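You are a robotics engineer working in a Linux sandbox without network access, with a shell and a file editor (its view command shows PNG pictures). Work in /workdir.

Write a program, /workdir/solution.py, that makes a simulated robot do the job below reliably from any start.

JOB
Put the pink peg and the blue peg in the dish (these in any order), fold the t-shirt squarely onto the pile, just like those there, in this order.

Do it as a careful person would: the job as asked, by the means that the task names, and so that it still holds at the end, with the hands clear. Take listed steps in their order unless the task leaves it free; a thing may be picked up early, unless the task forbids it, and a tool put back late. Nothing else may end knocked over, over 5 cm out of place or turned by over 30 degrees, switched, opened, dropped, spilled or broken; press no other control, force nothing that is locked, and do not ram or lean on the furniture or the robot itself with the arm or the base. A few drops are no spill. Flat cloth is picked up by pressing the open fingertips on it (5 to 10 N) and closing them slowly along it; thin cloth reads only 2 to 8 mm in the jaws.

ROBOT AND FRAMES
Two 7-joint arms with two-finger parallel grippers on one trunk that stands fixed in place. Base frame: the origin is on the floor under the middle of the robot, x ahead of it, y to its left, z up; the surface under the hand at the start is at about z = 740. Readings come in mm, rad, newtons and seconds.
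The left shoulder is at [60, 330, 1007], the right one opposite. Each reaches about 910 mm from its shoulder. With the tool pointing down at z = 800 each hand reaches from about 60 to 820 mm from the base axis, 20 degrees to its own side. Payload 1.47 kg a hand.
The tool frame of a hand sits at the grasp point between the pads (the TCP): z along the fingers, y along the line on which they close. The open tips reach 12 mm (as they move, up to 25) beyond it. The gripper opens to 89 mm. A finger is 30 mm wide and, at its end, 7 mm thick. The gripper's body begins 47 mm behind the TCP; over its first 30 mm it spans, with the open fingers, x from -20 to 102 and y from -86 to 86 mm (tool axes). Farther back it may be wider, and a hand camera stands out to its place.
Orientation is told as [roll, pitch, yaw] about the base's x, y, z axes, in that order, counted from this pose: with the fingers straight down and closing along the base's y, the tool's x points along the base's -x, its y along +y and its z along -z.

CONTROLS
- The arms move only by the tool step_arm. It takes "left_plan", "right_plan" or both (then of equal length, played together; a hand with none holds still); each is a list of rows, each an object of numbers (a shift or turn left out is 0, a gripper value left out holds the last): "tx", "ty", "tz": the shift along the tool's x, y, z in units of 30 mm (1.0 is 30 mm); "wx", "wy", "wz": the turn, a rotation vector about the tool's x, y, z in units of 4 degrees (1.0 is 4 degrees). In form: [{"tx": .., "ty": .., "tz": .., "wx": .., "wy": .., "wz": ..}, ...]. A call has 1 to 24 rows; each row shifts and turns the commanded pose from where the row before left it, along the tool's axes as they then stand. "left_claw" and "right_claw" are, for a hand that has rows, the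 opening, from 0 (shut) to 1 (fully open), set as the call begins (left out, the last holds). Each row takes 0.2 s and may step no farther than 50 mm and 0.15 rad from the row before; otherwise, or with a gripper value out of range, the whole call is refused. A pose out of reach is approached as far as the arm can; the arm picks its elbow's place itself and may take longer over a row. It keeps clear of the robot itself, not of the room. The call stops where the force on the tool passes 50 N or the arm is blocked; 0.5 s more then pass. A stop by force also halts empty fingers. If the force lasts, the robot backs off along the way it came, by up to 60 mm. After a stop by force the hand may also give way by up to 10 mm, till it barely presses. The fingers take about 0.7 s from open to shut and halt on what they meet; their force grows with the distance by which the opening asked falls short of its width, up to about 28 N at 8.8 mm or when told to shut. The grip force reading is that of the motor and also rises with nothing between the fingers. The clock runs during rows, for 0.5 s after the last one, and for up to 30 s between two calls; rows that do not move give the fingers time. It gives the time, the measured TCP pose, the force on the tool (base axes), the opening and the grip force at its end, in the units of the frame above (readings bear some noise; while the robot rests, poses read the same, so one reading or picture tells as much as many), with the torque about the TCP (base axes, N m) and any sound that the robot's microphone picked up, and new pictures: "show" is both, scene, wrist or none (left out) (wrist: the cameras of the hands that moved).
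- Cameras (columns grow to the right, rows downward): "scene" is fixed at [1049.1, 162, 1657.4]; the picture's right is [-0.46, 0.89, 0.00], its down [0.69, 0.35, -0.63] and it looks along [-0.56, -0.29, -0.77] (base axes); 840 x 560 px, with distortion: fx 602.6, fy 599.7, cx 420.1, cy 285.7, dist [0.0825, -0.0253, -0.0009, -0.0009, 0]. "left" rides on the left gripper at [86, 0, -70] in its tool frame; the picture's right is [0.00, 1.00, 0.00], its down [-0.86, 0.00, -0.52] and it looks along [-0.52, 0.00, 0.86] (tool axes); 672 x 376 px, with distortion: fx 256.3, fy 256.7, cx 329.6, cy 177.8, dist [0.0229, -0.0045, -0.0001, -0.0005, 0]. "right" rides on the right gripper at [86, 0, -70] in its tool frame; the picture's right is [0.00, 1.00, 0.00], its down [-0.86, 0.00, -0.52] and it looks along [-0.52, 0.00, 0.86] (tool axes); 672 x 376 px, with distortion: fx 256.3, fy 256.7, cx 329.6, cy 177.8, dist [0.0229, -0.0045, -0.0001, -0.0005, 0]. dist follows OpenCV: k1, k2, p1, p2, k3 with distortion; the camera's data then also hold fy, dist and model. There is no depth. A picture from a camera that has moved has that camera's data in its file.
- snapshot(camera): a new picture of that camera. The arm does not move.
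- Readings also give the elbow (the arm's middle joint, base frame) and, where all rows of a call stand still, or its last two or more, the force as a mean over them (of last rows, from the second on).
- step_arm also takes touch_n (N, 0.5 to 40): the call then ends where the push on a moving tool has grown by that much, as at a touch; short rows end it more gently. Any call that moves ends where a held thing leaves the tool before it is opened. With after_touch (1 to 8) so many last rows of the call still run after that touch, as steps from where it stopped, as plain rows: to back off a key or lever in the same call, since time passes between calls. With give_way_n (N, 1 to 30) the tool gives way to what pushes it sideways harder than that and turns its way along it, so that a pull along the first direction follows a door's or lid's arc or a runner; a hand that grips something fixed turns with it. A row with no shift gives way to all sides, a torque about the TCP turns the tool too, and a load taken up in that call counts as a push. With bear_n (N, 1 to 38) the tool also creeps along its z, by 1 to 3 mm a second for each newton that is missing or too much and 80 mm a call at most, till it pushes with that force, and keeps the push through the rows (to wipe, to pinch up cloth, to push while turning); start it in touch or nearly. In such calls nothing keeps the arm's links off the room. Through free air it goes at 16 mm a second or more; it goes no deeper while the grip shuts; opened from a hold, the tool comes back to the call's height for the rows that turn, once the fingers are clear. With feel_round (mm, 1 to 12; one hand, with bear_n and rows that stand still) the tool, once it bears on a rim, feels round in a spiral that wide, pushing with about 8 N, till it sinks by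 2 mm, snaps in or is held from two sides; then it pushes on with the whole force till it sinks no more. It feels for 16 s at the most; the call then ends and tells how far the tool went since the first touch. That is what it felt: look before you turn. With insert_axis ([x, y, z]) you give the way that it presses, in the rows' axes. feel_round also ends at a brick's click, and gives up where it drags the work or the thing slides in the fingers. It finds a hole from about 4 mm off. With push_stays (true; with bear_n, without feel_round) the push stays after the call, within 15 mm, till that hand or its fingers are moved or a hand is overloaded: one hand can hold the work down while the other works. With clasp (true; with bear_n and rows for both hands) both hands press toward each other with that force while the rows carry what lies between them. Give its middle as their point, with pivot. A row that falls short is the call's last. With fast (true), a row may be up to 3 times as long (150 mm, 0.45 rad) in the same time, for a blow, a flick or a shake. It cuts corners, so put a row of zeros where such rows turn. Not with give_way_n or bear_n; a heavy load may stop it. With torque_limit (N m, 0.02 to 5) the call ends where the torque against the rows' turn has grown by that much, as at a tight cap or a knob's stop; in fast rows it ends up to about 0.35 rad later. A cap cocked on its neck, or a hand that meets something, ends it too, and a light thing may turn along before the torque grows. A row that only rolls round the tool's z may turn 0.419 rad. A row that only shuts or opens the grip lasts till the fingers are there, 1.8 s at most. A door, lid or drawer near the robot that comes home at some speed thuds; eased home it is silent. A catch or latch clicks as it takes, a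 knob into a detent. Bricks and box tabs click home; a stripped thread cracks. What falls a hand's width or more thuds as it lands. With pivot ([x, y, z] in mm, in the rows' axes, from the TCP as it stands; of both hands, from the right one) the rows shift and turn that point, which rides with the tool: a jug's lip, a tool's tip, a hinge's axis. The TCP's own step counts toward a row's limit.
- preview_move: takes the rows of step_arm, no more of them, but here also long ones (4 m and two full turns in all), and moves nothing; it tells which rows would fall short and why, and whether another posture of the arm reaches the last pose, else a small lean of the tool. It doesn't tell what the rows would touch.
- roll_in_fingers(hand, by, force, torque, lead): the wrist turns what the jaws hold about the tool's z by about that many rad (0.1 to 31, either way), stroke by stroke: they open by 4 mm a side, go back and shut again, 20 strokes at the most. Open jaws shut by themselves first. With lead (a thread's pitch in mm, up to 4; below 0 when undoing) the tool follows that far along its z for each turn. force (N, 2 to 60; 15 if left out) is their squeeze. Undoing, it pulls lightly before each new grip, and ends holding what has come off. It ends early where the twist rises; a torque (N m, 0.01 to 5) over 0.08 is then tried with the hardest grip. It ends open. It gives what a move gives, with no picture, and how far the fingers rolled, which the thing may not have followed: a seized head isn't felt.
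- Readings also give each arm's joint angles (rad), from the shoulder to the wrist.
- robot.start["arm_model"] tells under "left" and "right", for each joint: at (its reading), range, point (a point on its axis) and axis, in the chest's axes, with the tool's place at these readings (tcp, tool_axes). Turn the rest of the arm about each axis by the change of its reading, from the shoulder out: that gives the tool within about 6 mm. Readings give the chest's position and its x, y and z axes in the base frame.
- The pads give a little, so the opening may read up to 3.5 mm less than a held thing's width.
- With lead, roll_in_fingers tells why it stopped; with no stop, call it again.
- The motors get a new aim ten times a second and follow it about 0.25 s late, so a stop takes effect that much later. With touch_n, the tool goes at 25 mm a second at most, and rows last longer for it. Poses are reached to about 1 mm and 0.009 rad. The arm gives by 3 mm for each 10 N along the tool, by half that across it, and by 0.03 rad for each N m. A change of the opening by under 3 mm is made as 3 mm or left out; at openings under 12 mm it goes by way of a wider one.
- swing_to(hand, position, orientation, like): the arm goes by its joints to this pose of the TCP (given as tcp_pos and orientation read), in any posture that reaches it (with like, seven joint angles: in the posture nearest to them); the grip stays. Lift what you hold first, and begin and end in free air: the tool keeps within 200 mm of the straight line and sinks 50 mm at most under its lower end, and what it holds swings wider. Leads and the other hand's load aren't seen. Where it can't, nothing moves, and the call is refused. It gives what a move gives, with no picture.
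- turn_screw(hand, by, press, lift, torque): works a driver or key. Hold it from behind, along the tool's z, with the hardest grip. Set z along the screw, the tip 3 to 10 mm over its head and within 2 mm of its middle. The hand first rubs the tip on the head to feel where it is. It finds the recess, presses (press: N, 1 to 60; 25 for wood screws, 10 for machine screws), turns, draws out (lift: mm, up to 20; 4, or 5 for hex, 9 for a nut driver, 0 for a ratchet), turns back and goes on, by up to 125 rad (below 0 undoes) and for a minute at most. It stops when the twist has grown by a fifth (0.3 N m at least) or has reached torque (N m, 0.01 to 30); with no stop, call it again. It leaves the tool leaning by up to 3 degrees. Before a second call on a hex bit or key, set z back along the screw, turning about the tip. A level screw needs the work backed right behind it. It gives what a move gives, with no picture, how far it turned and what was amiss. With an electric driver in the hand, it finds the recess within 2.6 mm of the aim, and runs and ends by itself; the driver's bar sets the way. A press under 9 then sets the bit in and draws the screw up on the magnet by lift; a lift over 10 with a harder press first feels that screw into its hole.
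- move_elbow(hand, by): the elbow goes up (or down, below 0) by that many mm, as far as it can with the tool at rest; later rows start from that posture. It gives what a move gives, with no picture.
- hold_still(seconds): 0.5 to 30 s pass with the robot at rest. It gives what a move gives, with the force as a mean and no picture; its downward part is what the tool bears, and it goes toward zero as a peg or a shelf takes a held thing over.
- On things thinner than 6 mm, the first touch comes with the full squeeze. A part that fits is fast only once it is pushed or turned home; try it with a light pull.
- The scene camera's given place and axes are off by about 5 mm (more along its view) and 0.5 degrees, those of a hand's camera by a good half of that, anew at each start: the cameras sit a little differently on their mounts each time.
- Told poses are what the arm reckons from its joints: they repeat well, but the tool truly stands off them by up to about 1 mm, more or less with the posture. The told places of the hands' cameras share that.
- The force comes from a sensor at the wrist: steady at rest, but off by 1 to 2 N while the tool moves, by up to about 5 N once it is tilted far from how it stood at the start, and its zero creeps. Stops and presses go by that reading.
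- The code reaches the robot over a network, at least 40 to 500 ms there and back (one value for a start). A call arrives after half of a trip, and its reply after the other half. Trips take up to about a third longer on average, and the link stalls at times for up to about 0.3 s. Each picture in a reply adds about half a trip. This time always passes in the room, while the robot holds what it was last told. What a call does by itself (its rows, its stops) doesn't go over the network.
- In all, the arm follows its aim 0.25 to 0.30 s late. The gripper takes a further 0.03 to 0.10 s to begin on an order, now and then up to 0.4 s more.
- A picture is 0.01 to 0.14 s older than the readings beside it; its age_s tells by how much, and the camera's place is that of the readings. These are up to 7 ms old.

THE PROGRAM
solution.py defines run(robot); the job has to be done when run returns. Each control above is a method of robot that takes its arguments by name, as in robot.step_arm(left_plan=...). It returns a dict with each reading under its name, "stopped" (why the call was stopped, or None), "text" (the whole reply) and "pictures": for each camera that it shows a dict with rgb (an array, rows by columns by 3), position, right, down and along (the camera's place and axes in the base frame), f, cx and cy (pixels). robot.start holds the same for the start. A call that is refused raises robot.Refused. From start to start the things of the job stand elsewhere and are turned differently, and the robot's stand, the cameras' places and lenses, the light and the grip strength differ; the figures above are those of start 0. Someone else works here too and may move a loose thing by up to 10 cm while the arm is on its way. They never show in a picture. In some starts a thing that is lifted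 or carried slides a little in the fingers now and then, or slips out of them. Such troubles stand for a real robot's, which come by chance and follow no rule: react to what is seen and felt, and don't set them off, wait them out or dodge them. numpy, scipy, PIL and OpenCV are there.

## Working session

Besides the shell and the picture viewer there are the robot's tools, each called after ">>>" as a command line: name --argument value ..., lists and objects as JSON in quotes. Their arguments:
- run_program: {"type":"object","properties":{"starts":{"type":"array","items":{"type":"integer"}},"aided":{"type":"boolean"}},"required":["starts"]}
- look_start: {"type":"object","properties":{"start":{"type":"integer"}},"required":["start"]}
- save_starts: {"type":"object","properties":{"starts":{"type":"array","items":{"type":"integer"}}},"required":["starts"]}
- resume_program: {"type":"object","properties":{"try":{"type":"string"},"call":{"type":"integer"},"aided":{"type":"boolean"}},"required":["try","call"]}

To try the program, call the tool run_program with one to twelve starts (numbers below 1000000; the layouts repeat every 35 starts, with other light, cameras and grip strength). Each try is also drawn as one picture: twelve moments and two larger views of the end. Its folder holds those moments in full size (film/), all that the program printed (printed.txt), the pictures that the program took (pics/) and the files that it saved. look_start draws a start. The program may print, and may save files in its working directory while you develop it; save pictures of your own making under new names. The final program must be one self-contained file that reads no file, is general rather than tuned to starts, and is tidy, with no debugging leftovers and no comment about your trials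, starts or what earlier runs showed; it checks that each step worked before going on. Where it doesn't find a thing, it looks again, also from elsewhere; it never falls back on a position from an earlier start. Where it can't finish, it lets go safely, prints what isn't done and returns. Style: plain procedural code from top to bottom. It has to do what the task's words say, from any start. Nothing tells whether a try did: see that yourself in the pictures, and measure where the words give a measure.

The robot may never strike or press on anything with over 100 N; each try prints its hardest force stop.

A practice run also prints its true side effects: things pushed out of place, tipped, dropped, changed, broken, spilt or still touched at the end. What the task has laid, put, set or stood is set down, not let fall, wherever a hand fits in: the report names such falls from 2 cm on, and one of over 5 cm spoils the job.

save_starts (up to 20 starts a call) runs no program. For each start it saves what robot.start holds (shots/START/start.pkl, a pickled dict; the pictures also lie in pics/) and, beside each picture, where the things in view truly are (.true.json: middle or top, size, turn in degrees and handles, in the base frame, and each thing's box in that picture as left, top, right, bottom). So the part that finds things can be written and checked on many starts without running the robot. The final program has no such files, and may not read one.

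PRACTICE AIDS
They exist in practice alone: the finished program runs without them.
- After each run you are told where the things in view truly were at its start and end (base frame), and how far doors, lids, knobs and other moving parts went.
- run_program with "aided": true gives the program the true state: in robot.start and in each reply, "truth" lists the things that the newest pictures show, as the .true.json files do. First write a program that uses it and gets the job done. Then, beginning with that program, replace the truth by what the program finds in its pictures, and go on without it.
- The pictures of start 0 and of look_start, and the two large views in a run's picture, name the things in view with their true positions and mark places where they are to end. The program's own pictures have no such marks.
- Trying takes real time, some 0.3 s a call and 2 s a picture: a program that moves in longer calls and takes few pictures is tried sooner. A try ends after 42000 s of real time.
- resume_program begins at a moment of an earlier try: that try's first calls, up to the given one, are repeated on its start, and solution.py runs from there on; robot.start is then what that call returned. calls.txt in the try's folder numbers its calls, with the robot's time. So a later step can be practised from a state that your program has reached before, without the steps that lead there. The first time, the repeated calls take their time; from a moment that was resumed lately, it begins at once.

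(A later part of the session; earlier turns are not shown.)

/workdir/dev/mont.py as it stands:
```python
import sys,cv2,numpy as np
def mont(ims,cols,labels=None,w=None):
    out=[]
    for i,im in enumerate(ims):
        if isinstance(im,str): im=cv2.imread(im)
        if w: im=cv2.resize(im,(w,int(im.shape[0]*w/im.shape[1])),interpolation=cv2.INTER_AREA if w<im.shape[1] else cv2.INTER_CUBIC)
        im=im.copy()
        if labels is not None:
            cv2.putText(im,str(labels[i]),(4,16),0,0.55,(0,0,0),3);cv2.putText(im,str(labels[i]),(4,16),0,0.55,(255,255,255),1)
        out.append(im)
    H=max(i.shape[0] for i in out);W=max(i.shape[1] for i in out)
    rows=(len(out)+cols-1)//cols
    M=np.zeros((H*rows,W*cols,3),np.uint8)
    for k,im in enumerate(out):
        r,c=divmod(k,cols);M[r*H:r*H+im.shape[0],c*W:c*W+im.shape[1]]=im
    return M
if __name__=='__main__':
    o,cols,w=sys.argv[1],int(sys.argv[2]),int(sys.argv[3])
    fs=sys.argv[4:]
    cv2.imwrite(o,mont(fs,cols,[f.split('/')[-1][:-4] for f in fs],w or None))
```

View /workdir/viz/s0.jpg

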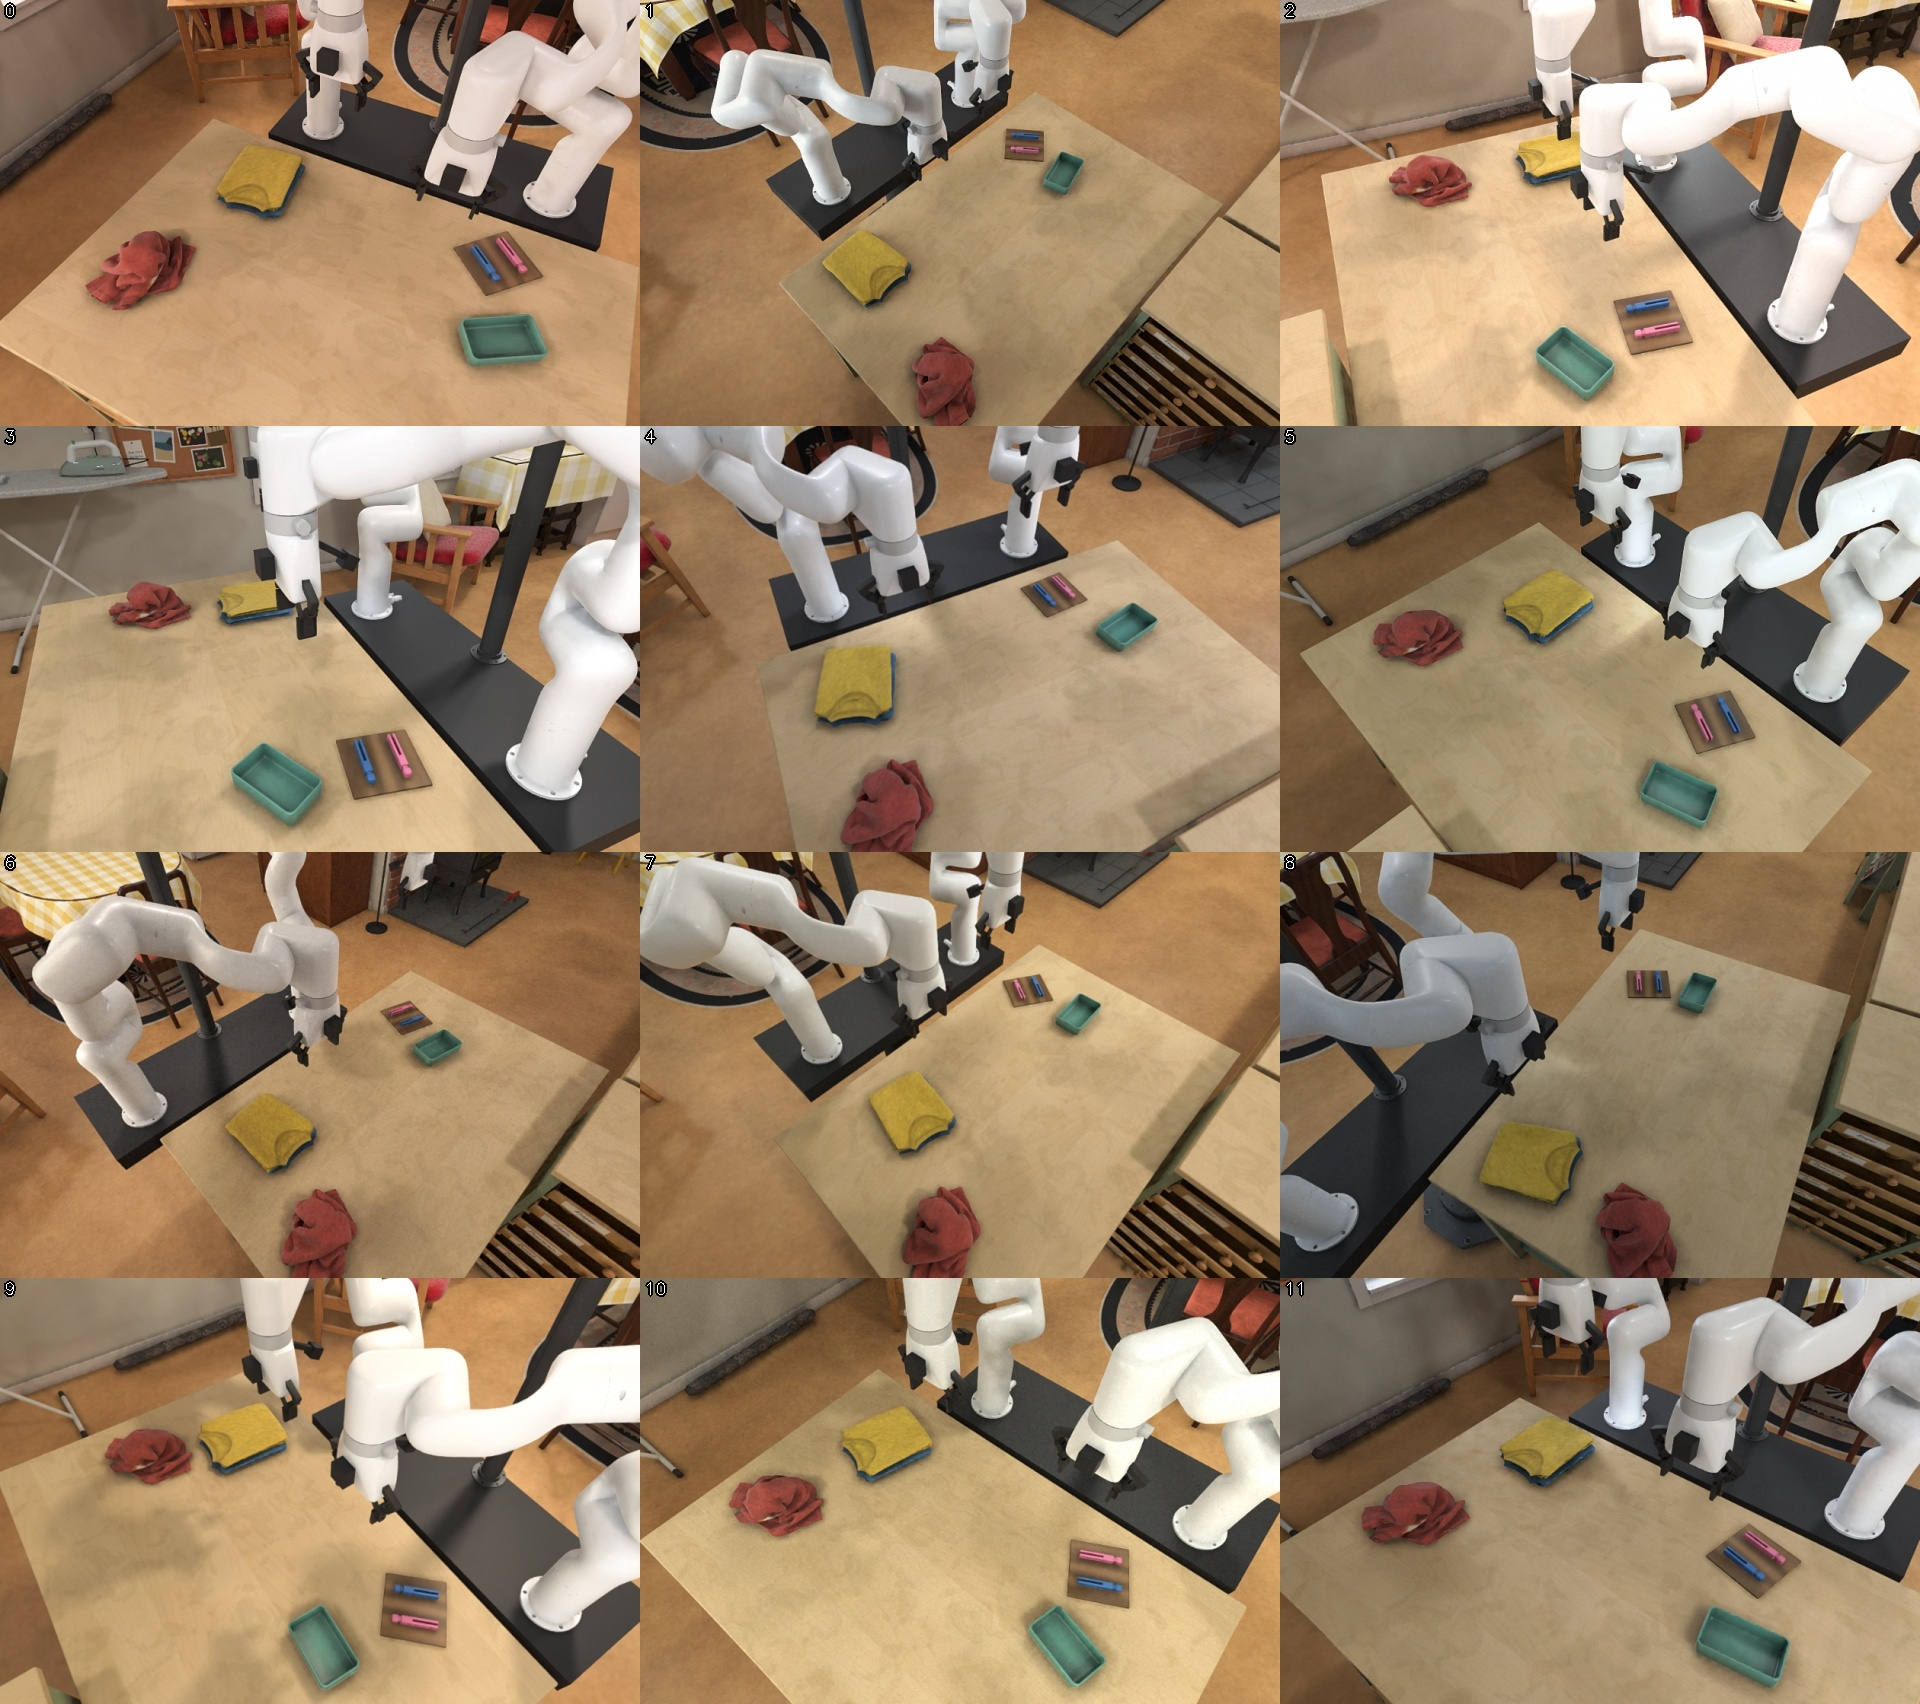

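View /workdir/viz/s1.jpg

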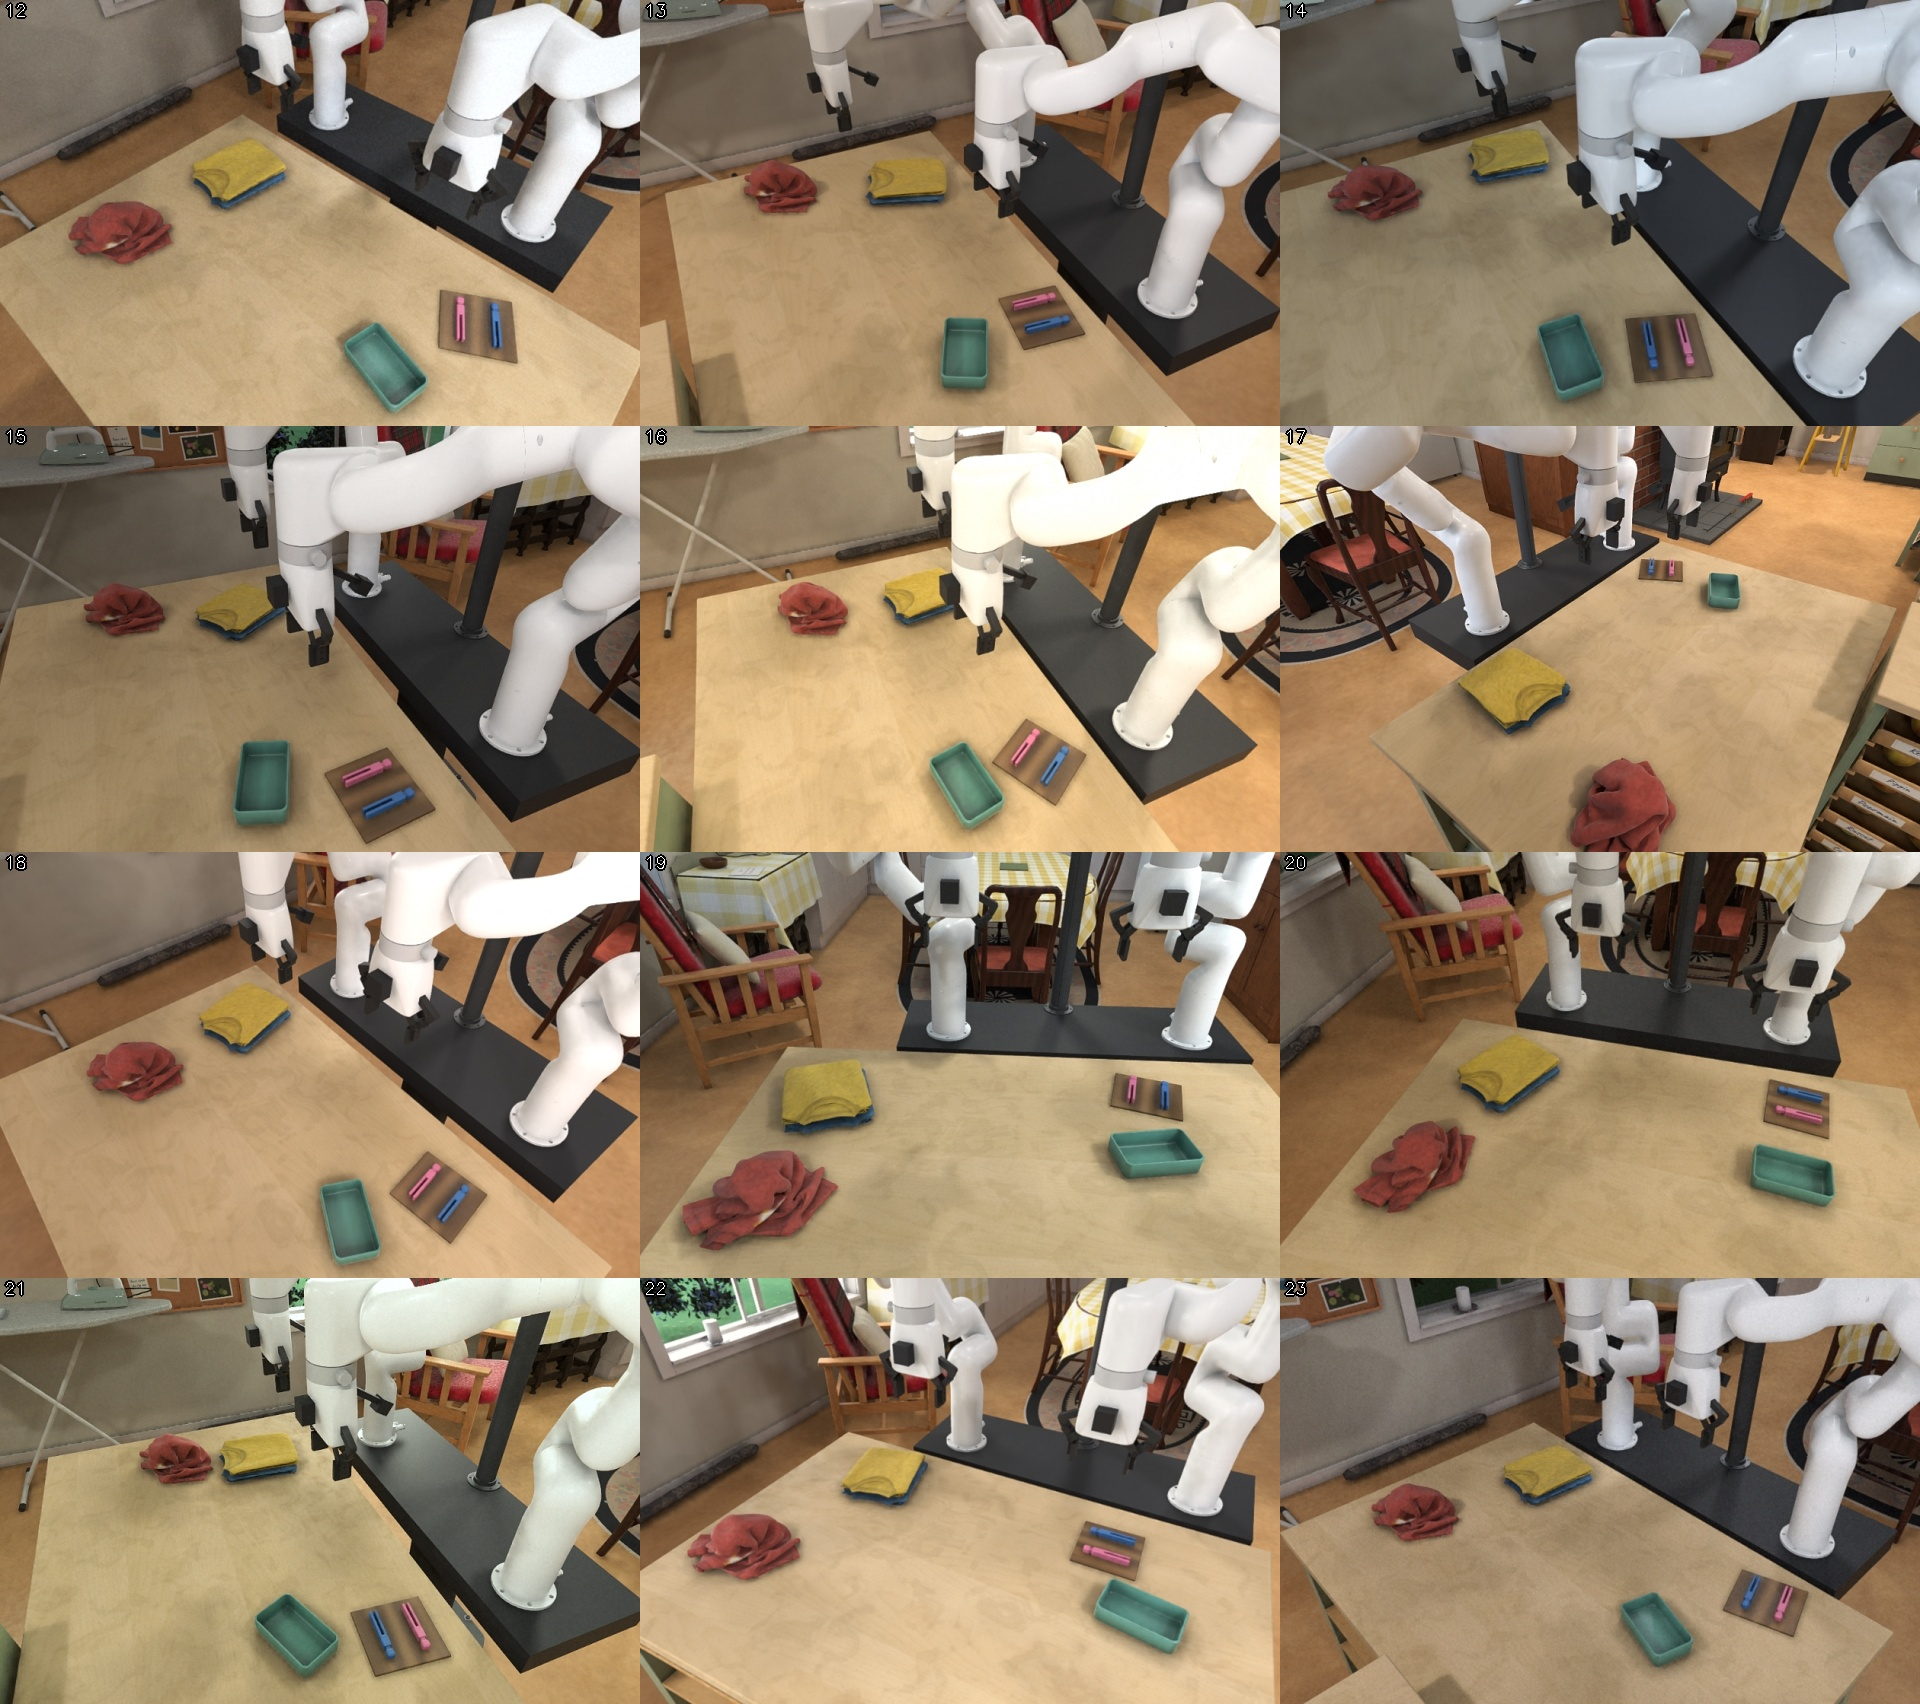

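View /workdir/viz/s2.jpg

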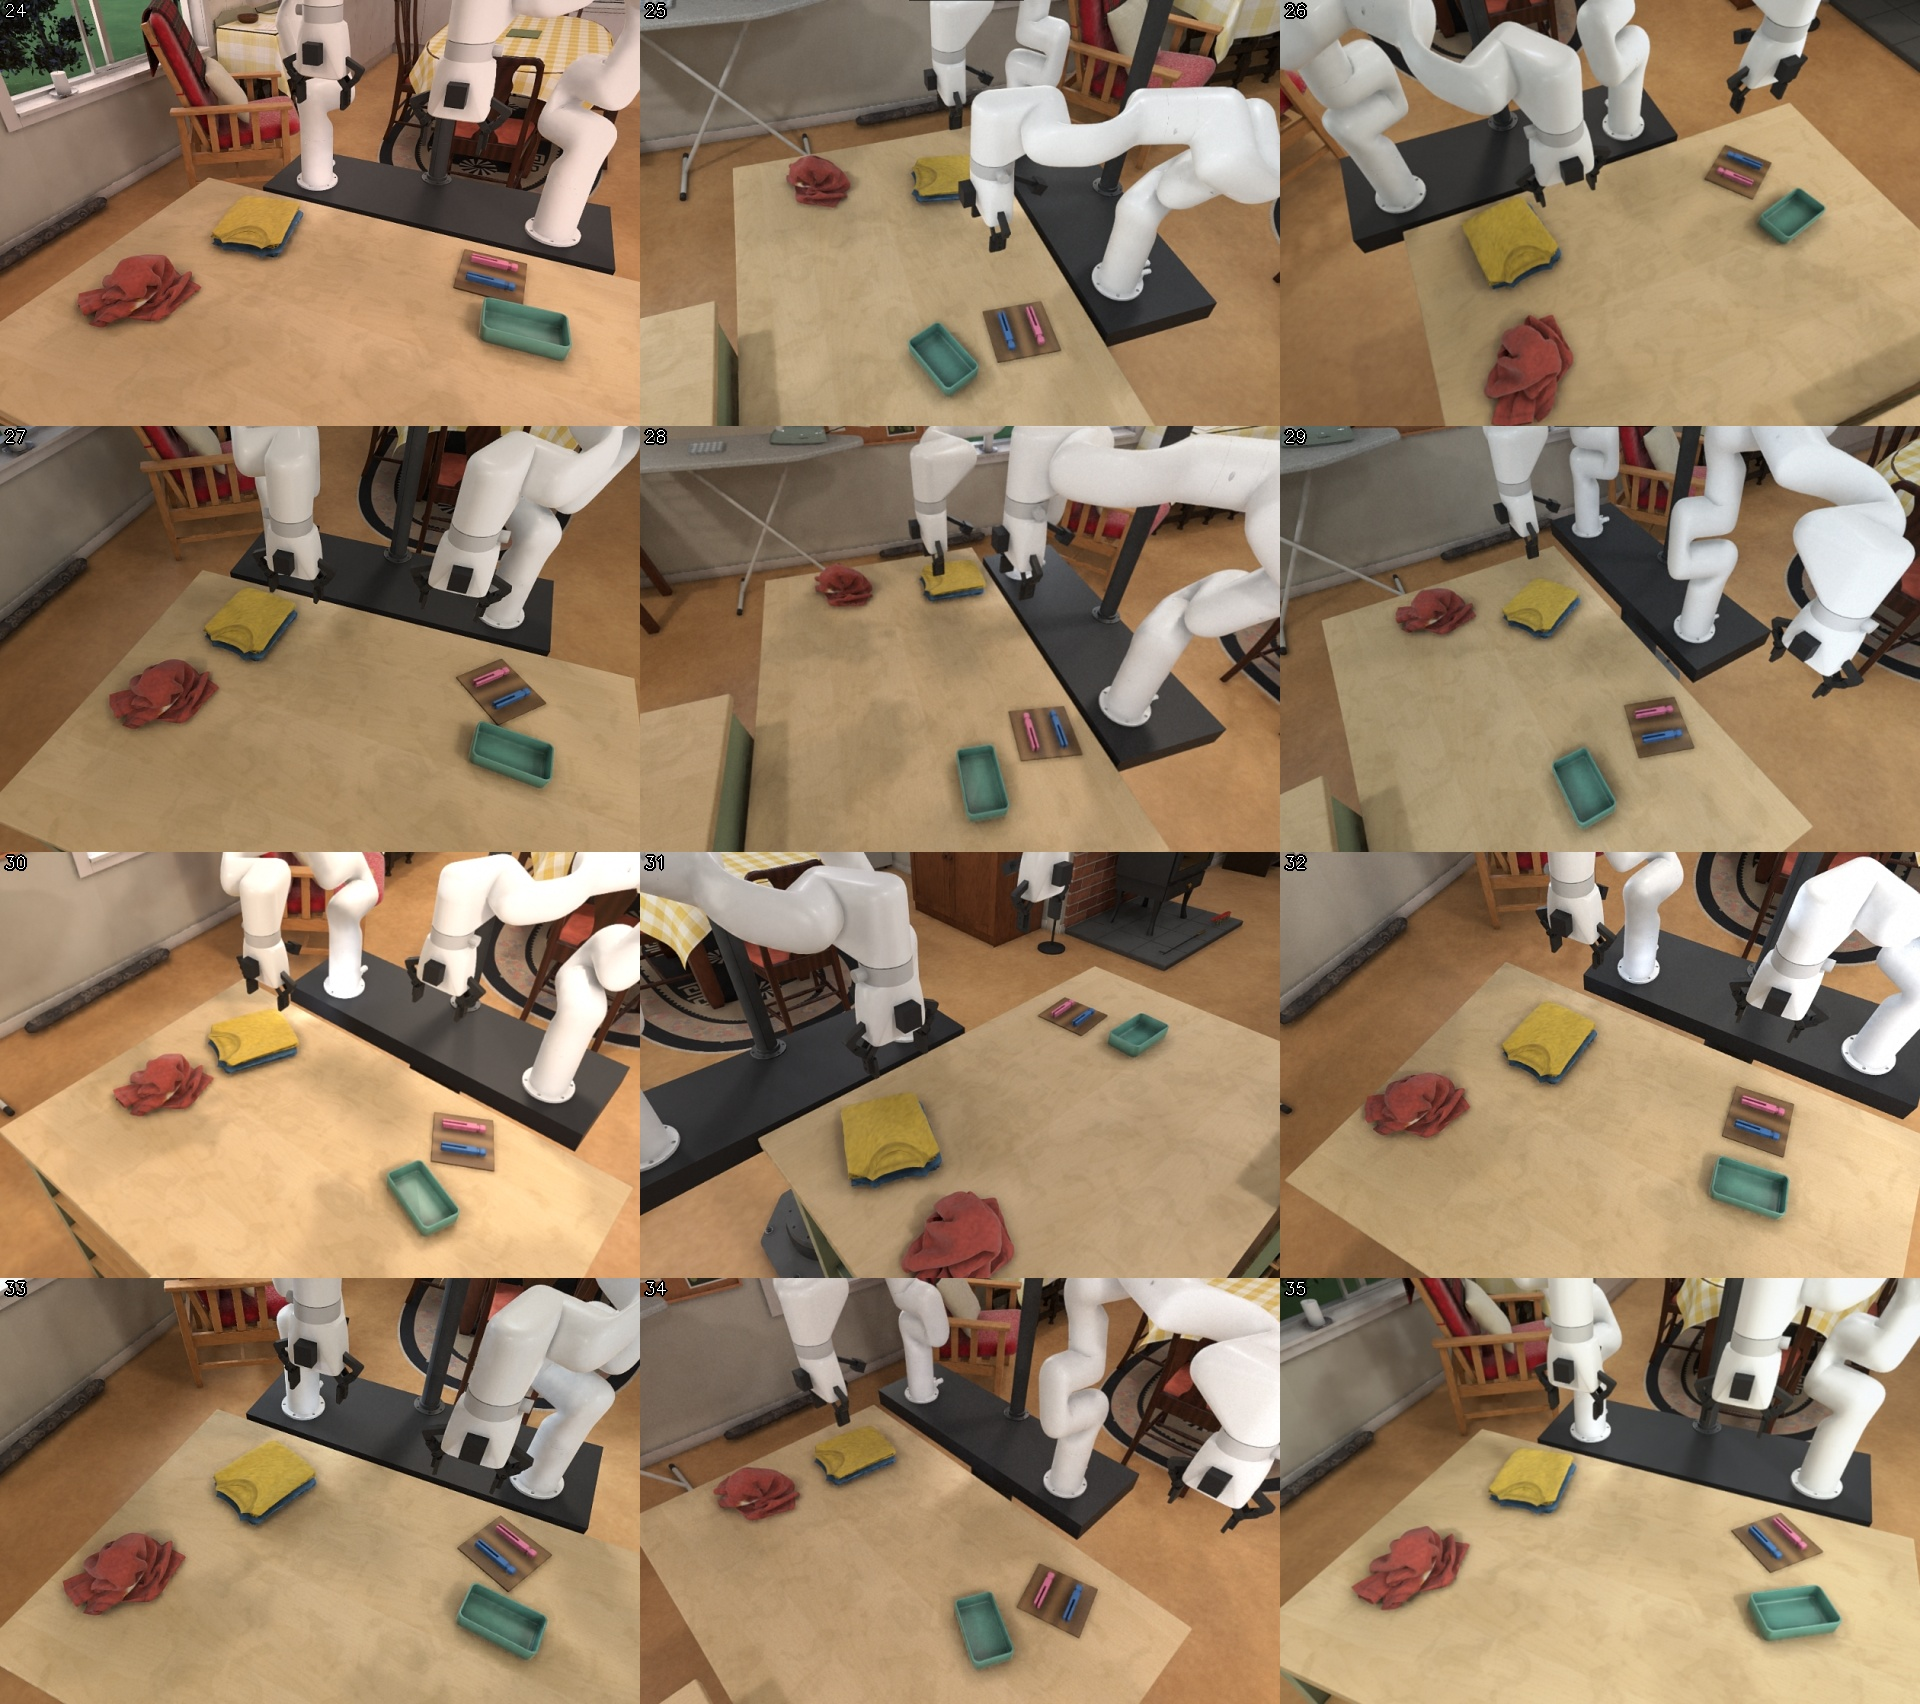

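```bash
cd /workdir; python3 -c "
import json,numpy as np,pickle
for i in range(40):
    T={}
    for c in ['left','right','scene']:
        for t in json.load(open(f'shots/{i}/pics/000_{c}.true.json'))['things']: T[t['name']]=t
    s=T['red t-shirt'];c=np.array(s['centre'])
    oc=(np.array(s['own_corners'])-c)[:,:2].astype(int).tolist()
    y=T['folded yellow t-shirt'];b=T['folded blue t-shirt']
    print(i,s['centre'],s['top_z'],s['lies_open'],oc,(np.array(s['neck'])-c)[:2],'|',y['centre'],y['yaw'],y['size'],b['centre'],b['yaw'])
for i in range(40):
    T={}
    for c in ['left','right','scene']:
        for t in json.load(open(f'shots/{i}/pics/000_{c}.true.json'))['things']: T[t['name']]=t
    d=pickle.load(open(f'shots/{i}/start.pkl','rb'))
    print(i,[(T[k]['centre'],T[k]['yaw']) for k in ['pink peg','blue peg','dish']],T['dish']['size'],len(T),d['pictures']['scene']['position'],d['pictures']['scene']['f'],d['chest position'])
"
```

```text
0 [714.0, -459.0, 772.0] 851.0 0.21 [[-71, -36], [-8, 0], [85, -71], [-81, 48]] [86. 13.] | [353.0, -369.0, 771.0] -82.0 [189.0, 229.0, 21.0] [364.0, -359.0, 750.0] -85.0
1 [793.0, -503.0, 772.0] 851.0 0.21 [[-75, -26], [-8, 2], [74, -82], [-74, 59]] [86.  1.] | [385.0, -436.0, 771.0] -87.0 [189.0, 229.0, 21.0] [397.0, -431.0, 750.0] -89.0
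2 [706.0, -469.0, 772.0] 851.0 0.21 [[-78, -14], [-7, 3], [61, -92], [-63, 70]] [ 86. -13.] | [340.0, -440.0, 771.0] -93.0 [189.0, 229.0, 21.0] [350.0, -441.0, 750.0] -96.0
3 [682.0, -564.0, 772.0] 851.0 0.2 [[-71, -34], [-7, 1], [84, -73], [-79, 50]] [87. 11.] | [384.0, -492.0, 771.0] -95.0 [189.0, 229.0, 21.0] [394.0, -494.0, 750.0] -98.0
4 [705.0, -361.0, 772.0] 851.0 0.2 [[-78, -15], [-7, 3], [62, -91], [-65, 69]] [ 86. -11.] | [374.0, -331.0, 771.0] -112.0 [189.0, 229.0, 21.0] [383.0, -327.0, 750.0] -114.0
5 [731.0, -473.0, 772.0] 851.0 0.2 [[-79, -5], [-7, 4], [50, -98], [-56, 77]] [ 84. -22.] | [403.0, -331.0, 771.0] -87.0 [189.0, 229.0, 21.0] [415.0, -326.0, 750.0] -89.0
6 [697.0, -201.0, 772.0] 851.0 0.21 [[-79, 7], [-6, 5], [35, -105], [-42, 84]] [ 80. -35.] | [396.0, -109.0, 771.0] -86.0 [189.0, 229.0, 21.0] [408.0, -103.0, 750.0] -89.0
7 [748.0, -443.0, 772.0] 851.0 0.21 [[-78, 12], [-6, 5], [28, -107], [-38, 86]] [ 77. -40.] | [449.0, -283.0, 771.0] -101.0 [189.0, 229.0, 21.0] [458.0, -285.0, 750.0] -104.0
8 [693.0, -12.0, 772.0] 851.0 0.21 [[-78, -15], [-7, 2], [62, -92], [-65, 69]] [ 86. -12.] | [388.0, 10.0, 771.0] -74.0 [189.0, 229.0, 21.0] [397.0, 22.0, 750.0] -77.0
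9 [628.0, -569.0, 772.0] 851.0 0.21 [[-79, -7], [-7, 3], [51, -98], [-56, 75]] [ 84. -21.] | [386.0, -486.0, 771.0] -95.0 [189.0, 229.0, 21.0] [395.0, -488.0, 750.0] -98.0
10 [706.0, -523.0, 772.0] 851.0 0.21 [[-78, 14], [-5, 5], [25, -108], [-34, 87]] [ 76. -43.] | [387.0, -454.0, 771.0] -108.0 [189.0, 229.0, 21.0] [396.0, -453.0, 750.0] -110.0
11 [694.0, -474.0, 772.0] 851.0 0.2 [[-79, -10], [-7, 3], [55, -96], [-60, 73]] [ 85. -18.] | [330.0, -396.0, 771.0] -92.0 [189.0, 229.0, 21.0] [340.0, -395.0, 750.0] -95.0
12 [761.0, -373.0, 772.0] 851.0 0.2 [[-79, 2], [-7, 5], [41, -102], [-49, 81]] [ 82. -29.] | [431.0, -332.0, 771.0] -98.0 [189.0, 229.0, 21.0] [441.0, -336.0, 750.0] -101.0
13 [748.0, -454.0, 772.0] 851.0 0.2 [[-77, 20], [-6, 5], [16, -109], [-29, 90]] [ 73. -47.] | [417.0, -334.0, 771.0] -112.0 [189.0, 229.0, 21.0] [426.0, -330.0, 750.0] -114.0
14 [719.0, -598.0, 772.0] 851.0 0.21 [[-77, -18], [-7, 2], [65, -90], [-66, 67]] [87. -9.] | [352.0, -591.0, 771.0] -103.0 [189.0, 229.0, 21.0] [362.0, -593.0, 750.0] -105.0
15 [755.0, -431.0, 772.0] 851.0 0.2 [[-79, -5], [-7, 3], [49, -99], [-54, 77]] [ 84. -23.] | [454.0, -320.0, 771.0] -59.0 [189.0, 229.0, 21.0] [459.0, -315.0, 750.0] -62.0
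16 [682.0, -352.0, 772.0] 851.0 0.21 [[-77, 20], [-5, 6], [17, -109], [-29, 90]] [ 73. -47.] | [361.0, -293.0, 771.0] -85.0 [189.0, 229.0, 21.0] [373.0, -286.0, 750.0] -87.0
17 [722.0, -566.0, 772.0] 851.0 0.2 [[-75, 25], [-4, 6], [9, -110], [-22, 92]] [ 70. -53.] | [336.0, -476.0, 771.0] -94.0 [189.0, 229.0, 21.0] [346.0, -477.0, 750.0] -97.0
18 [725.0, -401.0, 772.0] 851.0 0.2 [[-79, -7], [-7, 3], [52, -98], [-57, 75]] [ 84. -21.] | [402.0, -398.0, 771.0] -76.0 [189.0, 229.0, 21.0] [412.0, -386.0, 750.0] -79.0
19 [711.0, -599.0, 772.0] 851.0 0.21 [[-77, 15], [-5, 5], [24, -108], [-34, 88]] [ 76. -43.] | [411.0, -578.0, 771.0] -71.0 [189.0, 229.0, 21.0] [420.0, -568.0, 750.0] -74.0
20 [735.0, -440.0, 772.0] 851.0 0.21 [[-74, -29], [-7, 1], [78, -78], [-76, 56]] [87.  5.] | [430.0, -371.0, 771.0] -117.0 [189.0, 229.0, 21.0] [439.0, -368.0, 750.0] -120.0
21 [685.0, -410.0, 772.0] 851.0 0.2 [[-79, 3], [-6, 5], [40, -103], [-47, 82]] [ 81. -30.] | [453.0, -343.0, 771.0] -96.0 [189.0, 229.0, 21.0] [463.0, -346.0, 750.0] -99.0
22 [733.0, -543.0, 772.0] 851.0 0.21 [[-77, 19], [-6, 6], [18, -108], [-30, 90]] [ 73. -46.] | [350.0, -433.0, 771.0] -77.0 [189.0, 229.0, 21.0] [361.0, -421.0, 750.0] -80.0
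23 [712.0, -413.0, 772.0] 851.0 0.2 [[-76, 23], [-5, 6], [12, -110], [-24, 91]] [ 71. -51.] | [353.0, -319.0, 771.0] -96.0 [189.0, 229.0, 21.0] [363.0, -322.0, 750.0] -99.0
24 [687.0, -445.0, 772.0] 851.0 0.21 [[-79, -7], [-7, 4], [53, -96], [-58, 75]] [ 84. -19.] | [364.0, -353.0, 771.0] -80.0 [189.0, 229.0, 21.0] [375.0, -341.0, 750.0] -83.0
25 [739.0, -283.0, 772.0] 851.0 0.21 [[-75, 24], [-5, 6], [11, -110], [-23, 91]] [ 70. -51.] | [354.0, -176.0, 771.0] -102.0 [189.0, 229.0, 21.0] [364.0, -177.0, 750.0] -105.0
26 [640.0, -160.0, 772.0] 851.0 0.21 [[-76, -22], [-7, 2], [70, -85], [-70, 63]] [87. -4.] | [331.0, -109.0, 771.0] -82.0 [189.0, 229.0, 21.0] [342.0, -99.0, 750.0] -85.0
27 [633.0, -376.0, 772.0] 851.0 0.2 [[-79, -1], [-6, 4], [46, -100], [-51, 79]] [ 83. -26.] | [349.0, -295.0, 771.0] -97.0 [189.0, 229.0, 21.0] [359.0, -298.0, 750.0] -99.0
28 [716.0, -403.0, 772.0] 851.0 0.21 [[-79, 7], [-6, 5], [35, -105], [-43, 84]] [ 80. -34.] | [334.0, -330.0, 771.0] -94.0 [189.0, 229.0, 21.0] [344.0, -331.0, 750.0] -97.0
29 [727.0, -136.0, 772.0] 851.0 0.21 [[-71, -36], [-8, 1], [85, -71], [-81, 49]] [86. 12.] | [431.0, 8.0, 771.0] -60.0 [189.0, 229.0, 21.0] [437.0, 12.0, 750.0] -63.0
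30 [698.0, -401.0, 772.0] 851.0 0.21 [[-71, -35], [-7, 0], [84, -72], [-80, 50]] [86. 11.] | [433.0, -355.0, 771.0] -116.0 [189.0, 229.0, 21.0] [442.0, -351.0, 750.0] -119.0
31 [666.0, 8.0, 772.0] 851.0 0.21 [[-76, 22], [-5, 5], [13, -110], [-25, 91]] [ 71. -50.] | [378.0, 53.0, 771.0] -114.0 [189.0, 229.0, 21.0] [387.0, 58.0, 750.0] -117.0
32 [755.0, -572.0, 772.0] 851.0 0.21 [[-79, 3], [-6, 5], [40, -103], [-47, 82]] [ 81. -30.] | [435.0, -405.0, 771.0] -92.0 [189.0, 229.0, 21.0] [445.0, -404.0, 750.0] -95.0
33 [730.0, -404.0, 772.0] 851.0 0.2 [[-76, -21], [-7, 2], [69, -86], [-70, 64]] [87. -4.] | [375.0, -276.0, 771.0] -110.0 [189.0, 229.0, 21.0] [384.0, -272.0, 750.0] -113.0
34 [743.0, -240.0, 772.0] 851.0 0.21 [[-79, 11], [-6, 5], [28, -107], [-38, 86]] [ 77. -39.] | [449.0, -196.0, 771.0] -99.0 [189.0, 229.0, 21.0] [459.0, -200.0, 750.0] -101.0
35 [714.0, -459.0, 772.0] 851.0 0.21 [[-70, -36], [-8, 1], [85, -70], [-81, 48]] [86. 13.] | [353.0, -369.0, 771.0] -82.0 [189.0, 229.0, 21.0] [364.0, -359.0, 750.0] -85.0
36 [793.0, -503.0, 772.0] 851.0 0.21 [[-75, -26], [-8, 2], [74, -82], [-74, 59]] [86.  1.] | [385.0, -436.0, 771.0] -87.0 [189.0, 229.0, 21.0] [397.0, -431.0, 750.0] -89.0
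37 [706.0, -469.0, 772.0] 851.0 0.21 [[-78, -14], [-7, 3], [61, -92], [-63, 70]] [ 86. -13.] | [340.0, -440.0, 771.0] -93.0 [189.0, 229.0, 21.0] [350.0, -441.0, 750.0] -96.0
38 [682.0, -564.0, 772.0] 851.0 0.2 [[-71, -34], [-7, 1], [84, -73], [-79, 50]] [87. 11.] | [384.0, -492.0, 771.0] -95.0 [189.0, 229.0, 21.0] [394.0, -494.0, 750.0] -98.0
39 [705.0, -361.0, 772.0] 851.0 0.2 [[-78, -15], [-7, 3], [62, -91], [-65, 69]] [ 86. -11.] | [374.0, -331.0, 771.0] -112.0 [189.0, 229.0, 21.0] [383.0, -327.0, 750.0] -114.0
0 [([292.0, 283.0, 754.0], -133.0), ([343.0, 235.0, 754.0], -133.0), ([521.0, 309.0, 760.0], -58.0)] [150.0, 90.0, 40.0] 8 [1049.1  162.  1657.4] 602.6 [-0.1, 0.0, 1007.0]
1 [([412.0, 266.0, 754.0], 39.0), ([368.0, 321.0, 754.0], 39.0), ([581.0, 273.0, 760.0], -75.0)] [150.0, 90.0, 40.0] 8 [1039.  -695.7 1997.4] 599.9 [-0.2, 0.0, 1007.0]
2 [([363.0, 238.0, 754.0], 170.0), ([350.0, 170.0, 754.0], 170.0), ([559.0, 244.0, 760.0], -65.0)] [150.0, 90.0, 40.0] 8 [ 785.2  864.  1769.9] 744.5 [-0.0, 0.0, 1007.1]
3 [([293.0, 204.0, 754.0], -101.0), ([361.0, 191.0, 754.0], -101.0), ([533.0, 175.0, 760.0], -61.0)] [150.0, 90.0, 40.0] 8 [ 652.3  657.6 1421.4] 560.6 [0.1, 0.0, 1006.9]Traceback (most recent call last):
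  File "<string>", line 16, in <module>
    print(i,[(T[k]['centre'],T[k]['yaw']) for k in ['pink peg','blue peg','dish']],T['dish']['size'],len(T),d['pictures']['scene']['position'],d['pictures']['scene']['f'],d['chest position'])
              ~^^^
KeyError: 'dish'
```

```bash
cd /workdir; python3 -c "
import sys;sys.path.insert(0,'dev')
from mont import *
import json
ims=[];L=[]
for i in [0,1,4,6,7,8,17,19,20,26,31,33]:
    im=cv2.imread(f'shots/{i}/pics/000_scene.png')
    T={t['name']:t for t in json.load(open(f'shots/{i}/pics/000_scene.true.json'))['things']}
    b=T['red t-shirt']['box'];cx=(b[0]+b[2])//2;cy=(b[1]+b[3])//2
    im=cv2.copyMakeBorder(im,120,120,120,120,0)
    ims.append(im[cy+10:cy+230,cx+10:cx+230]);L.append(i)
cv2.imwrite('viz/a.jpg',mont(ims,4,L,440))
ims=[];L=[]
for i in [0,1,4,8,17,19,26,31]:
    im=cv2.imread(f'shots/{i}/pics/000_scene.png')
    T={t['name']:t for t in json.load(open(f'shots/{i}/pics/000_scene.true.json'))['things']}
    b=T['folded yellow t-shirt']['box'];cx=(b[0]+b[2])//2;cy=(b[1]+b[3])//2
    im=cv2.copyMakeBorder(im,120,120,120,120,0)
    ims.append(im[cy+30:cy+210,cx+30:cx+210]);L.append(i)
cv2.imwrite('viz/b.jpg',mont(ims,4,L,440))
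"
```

```text
(no output)
```

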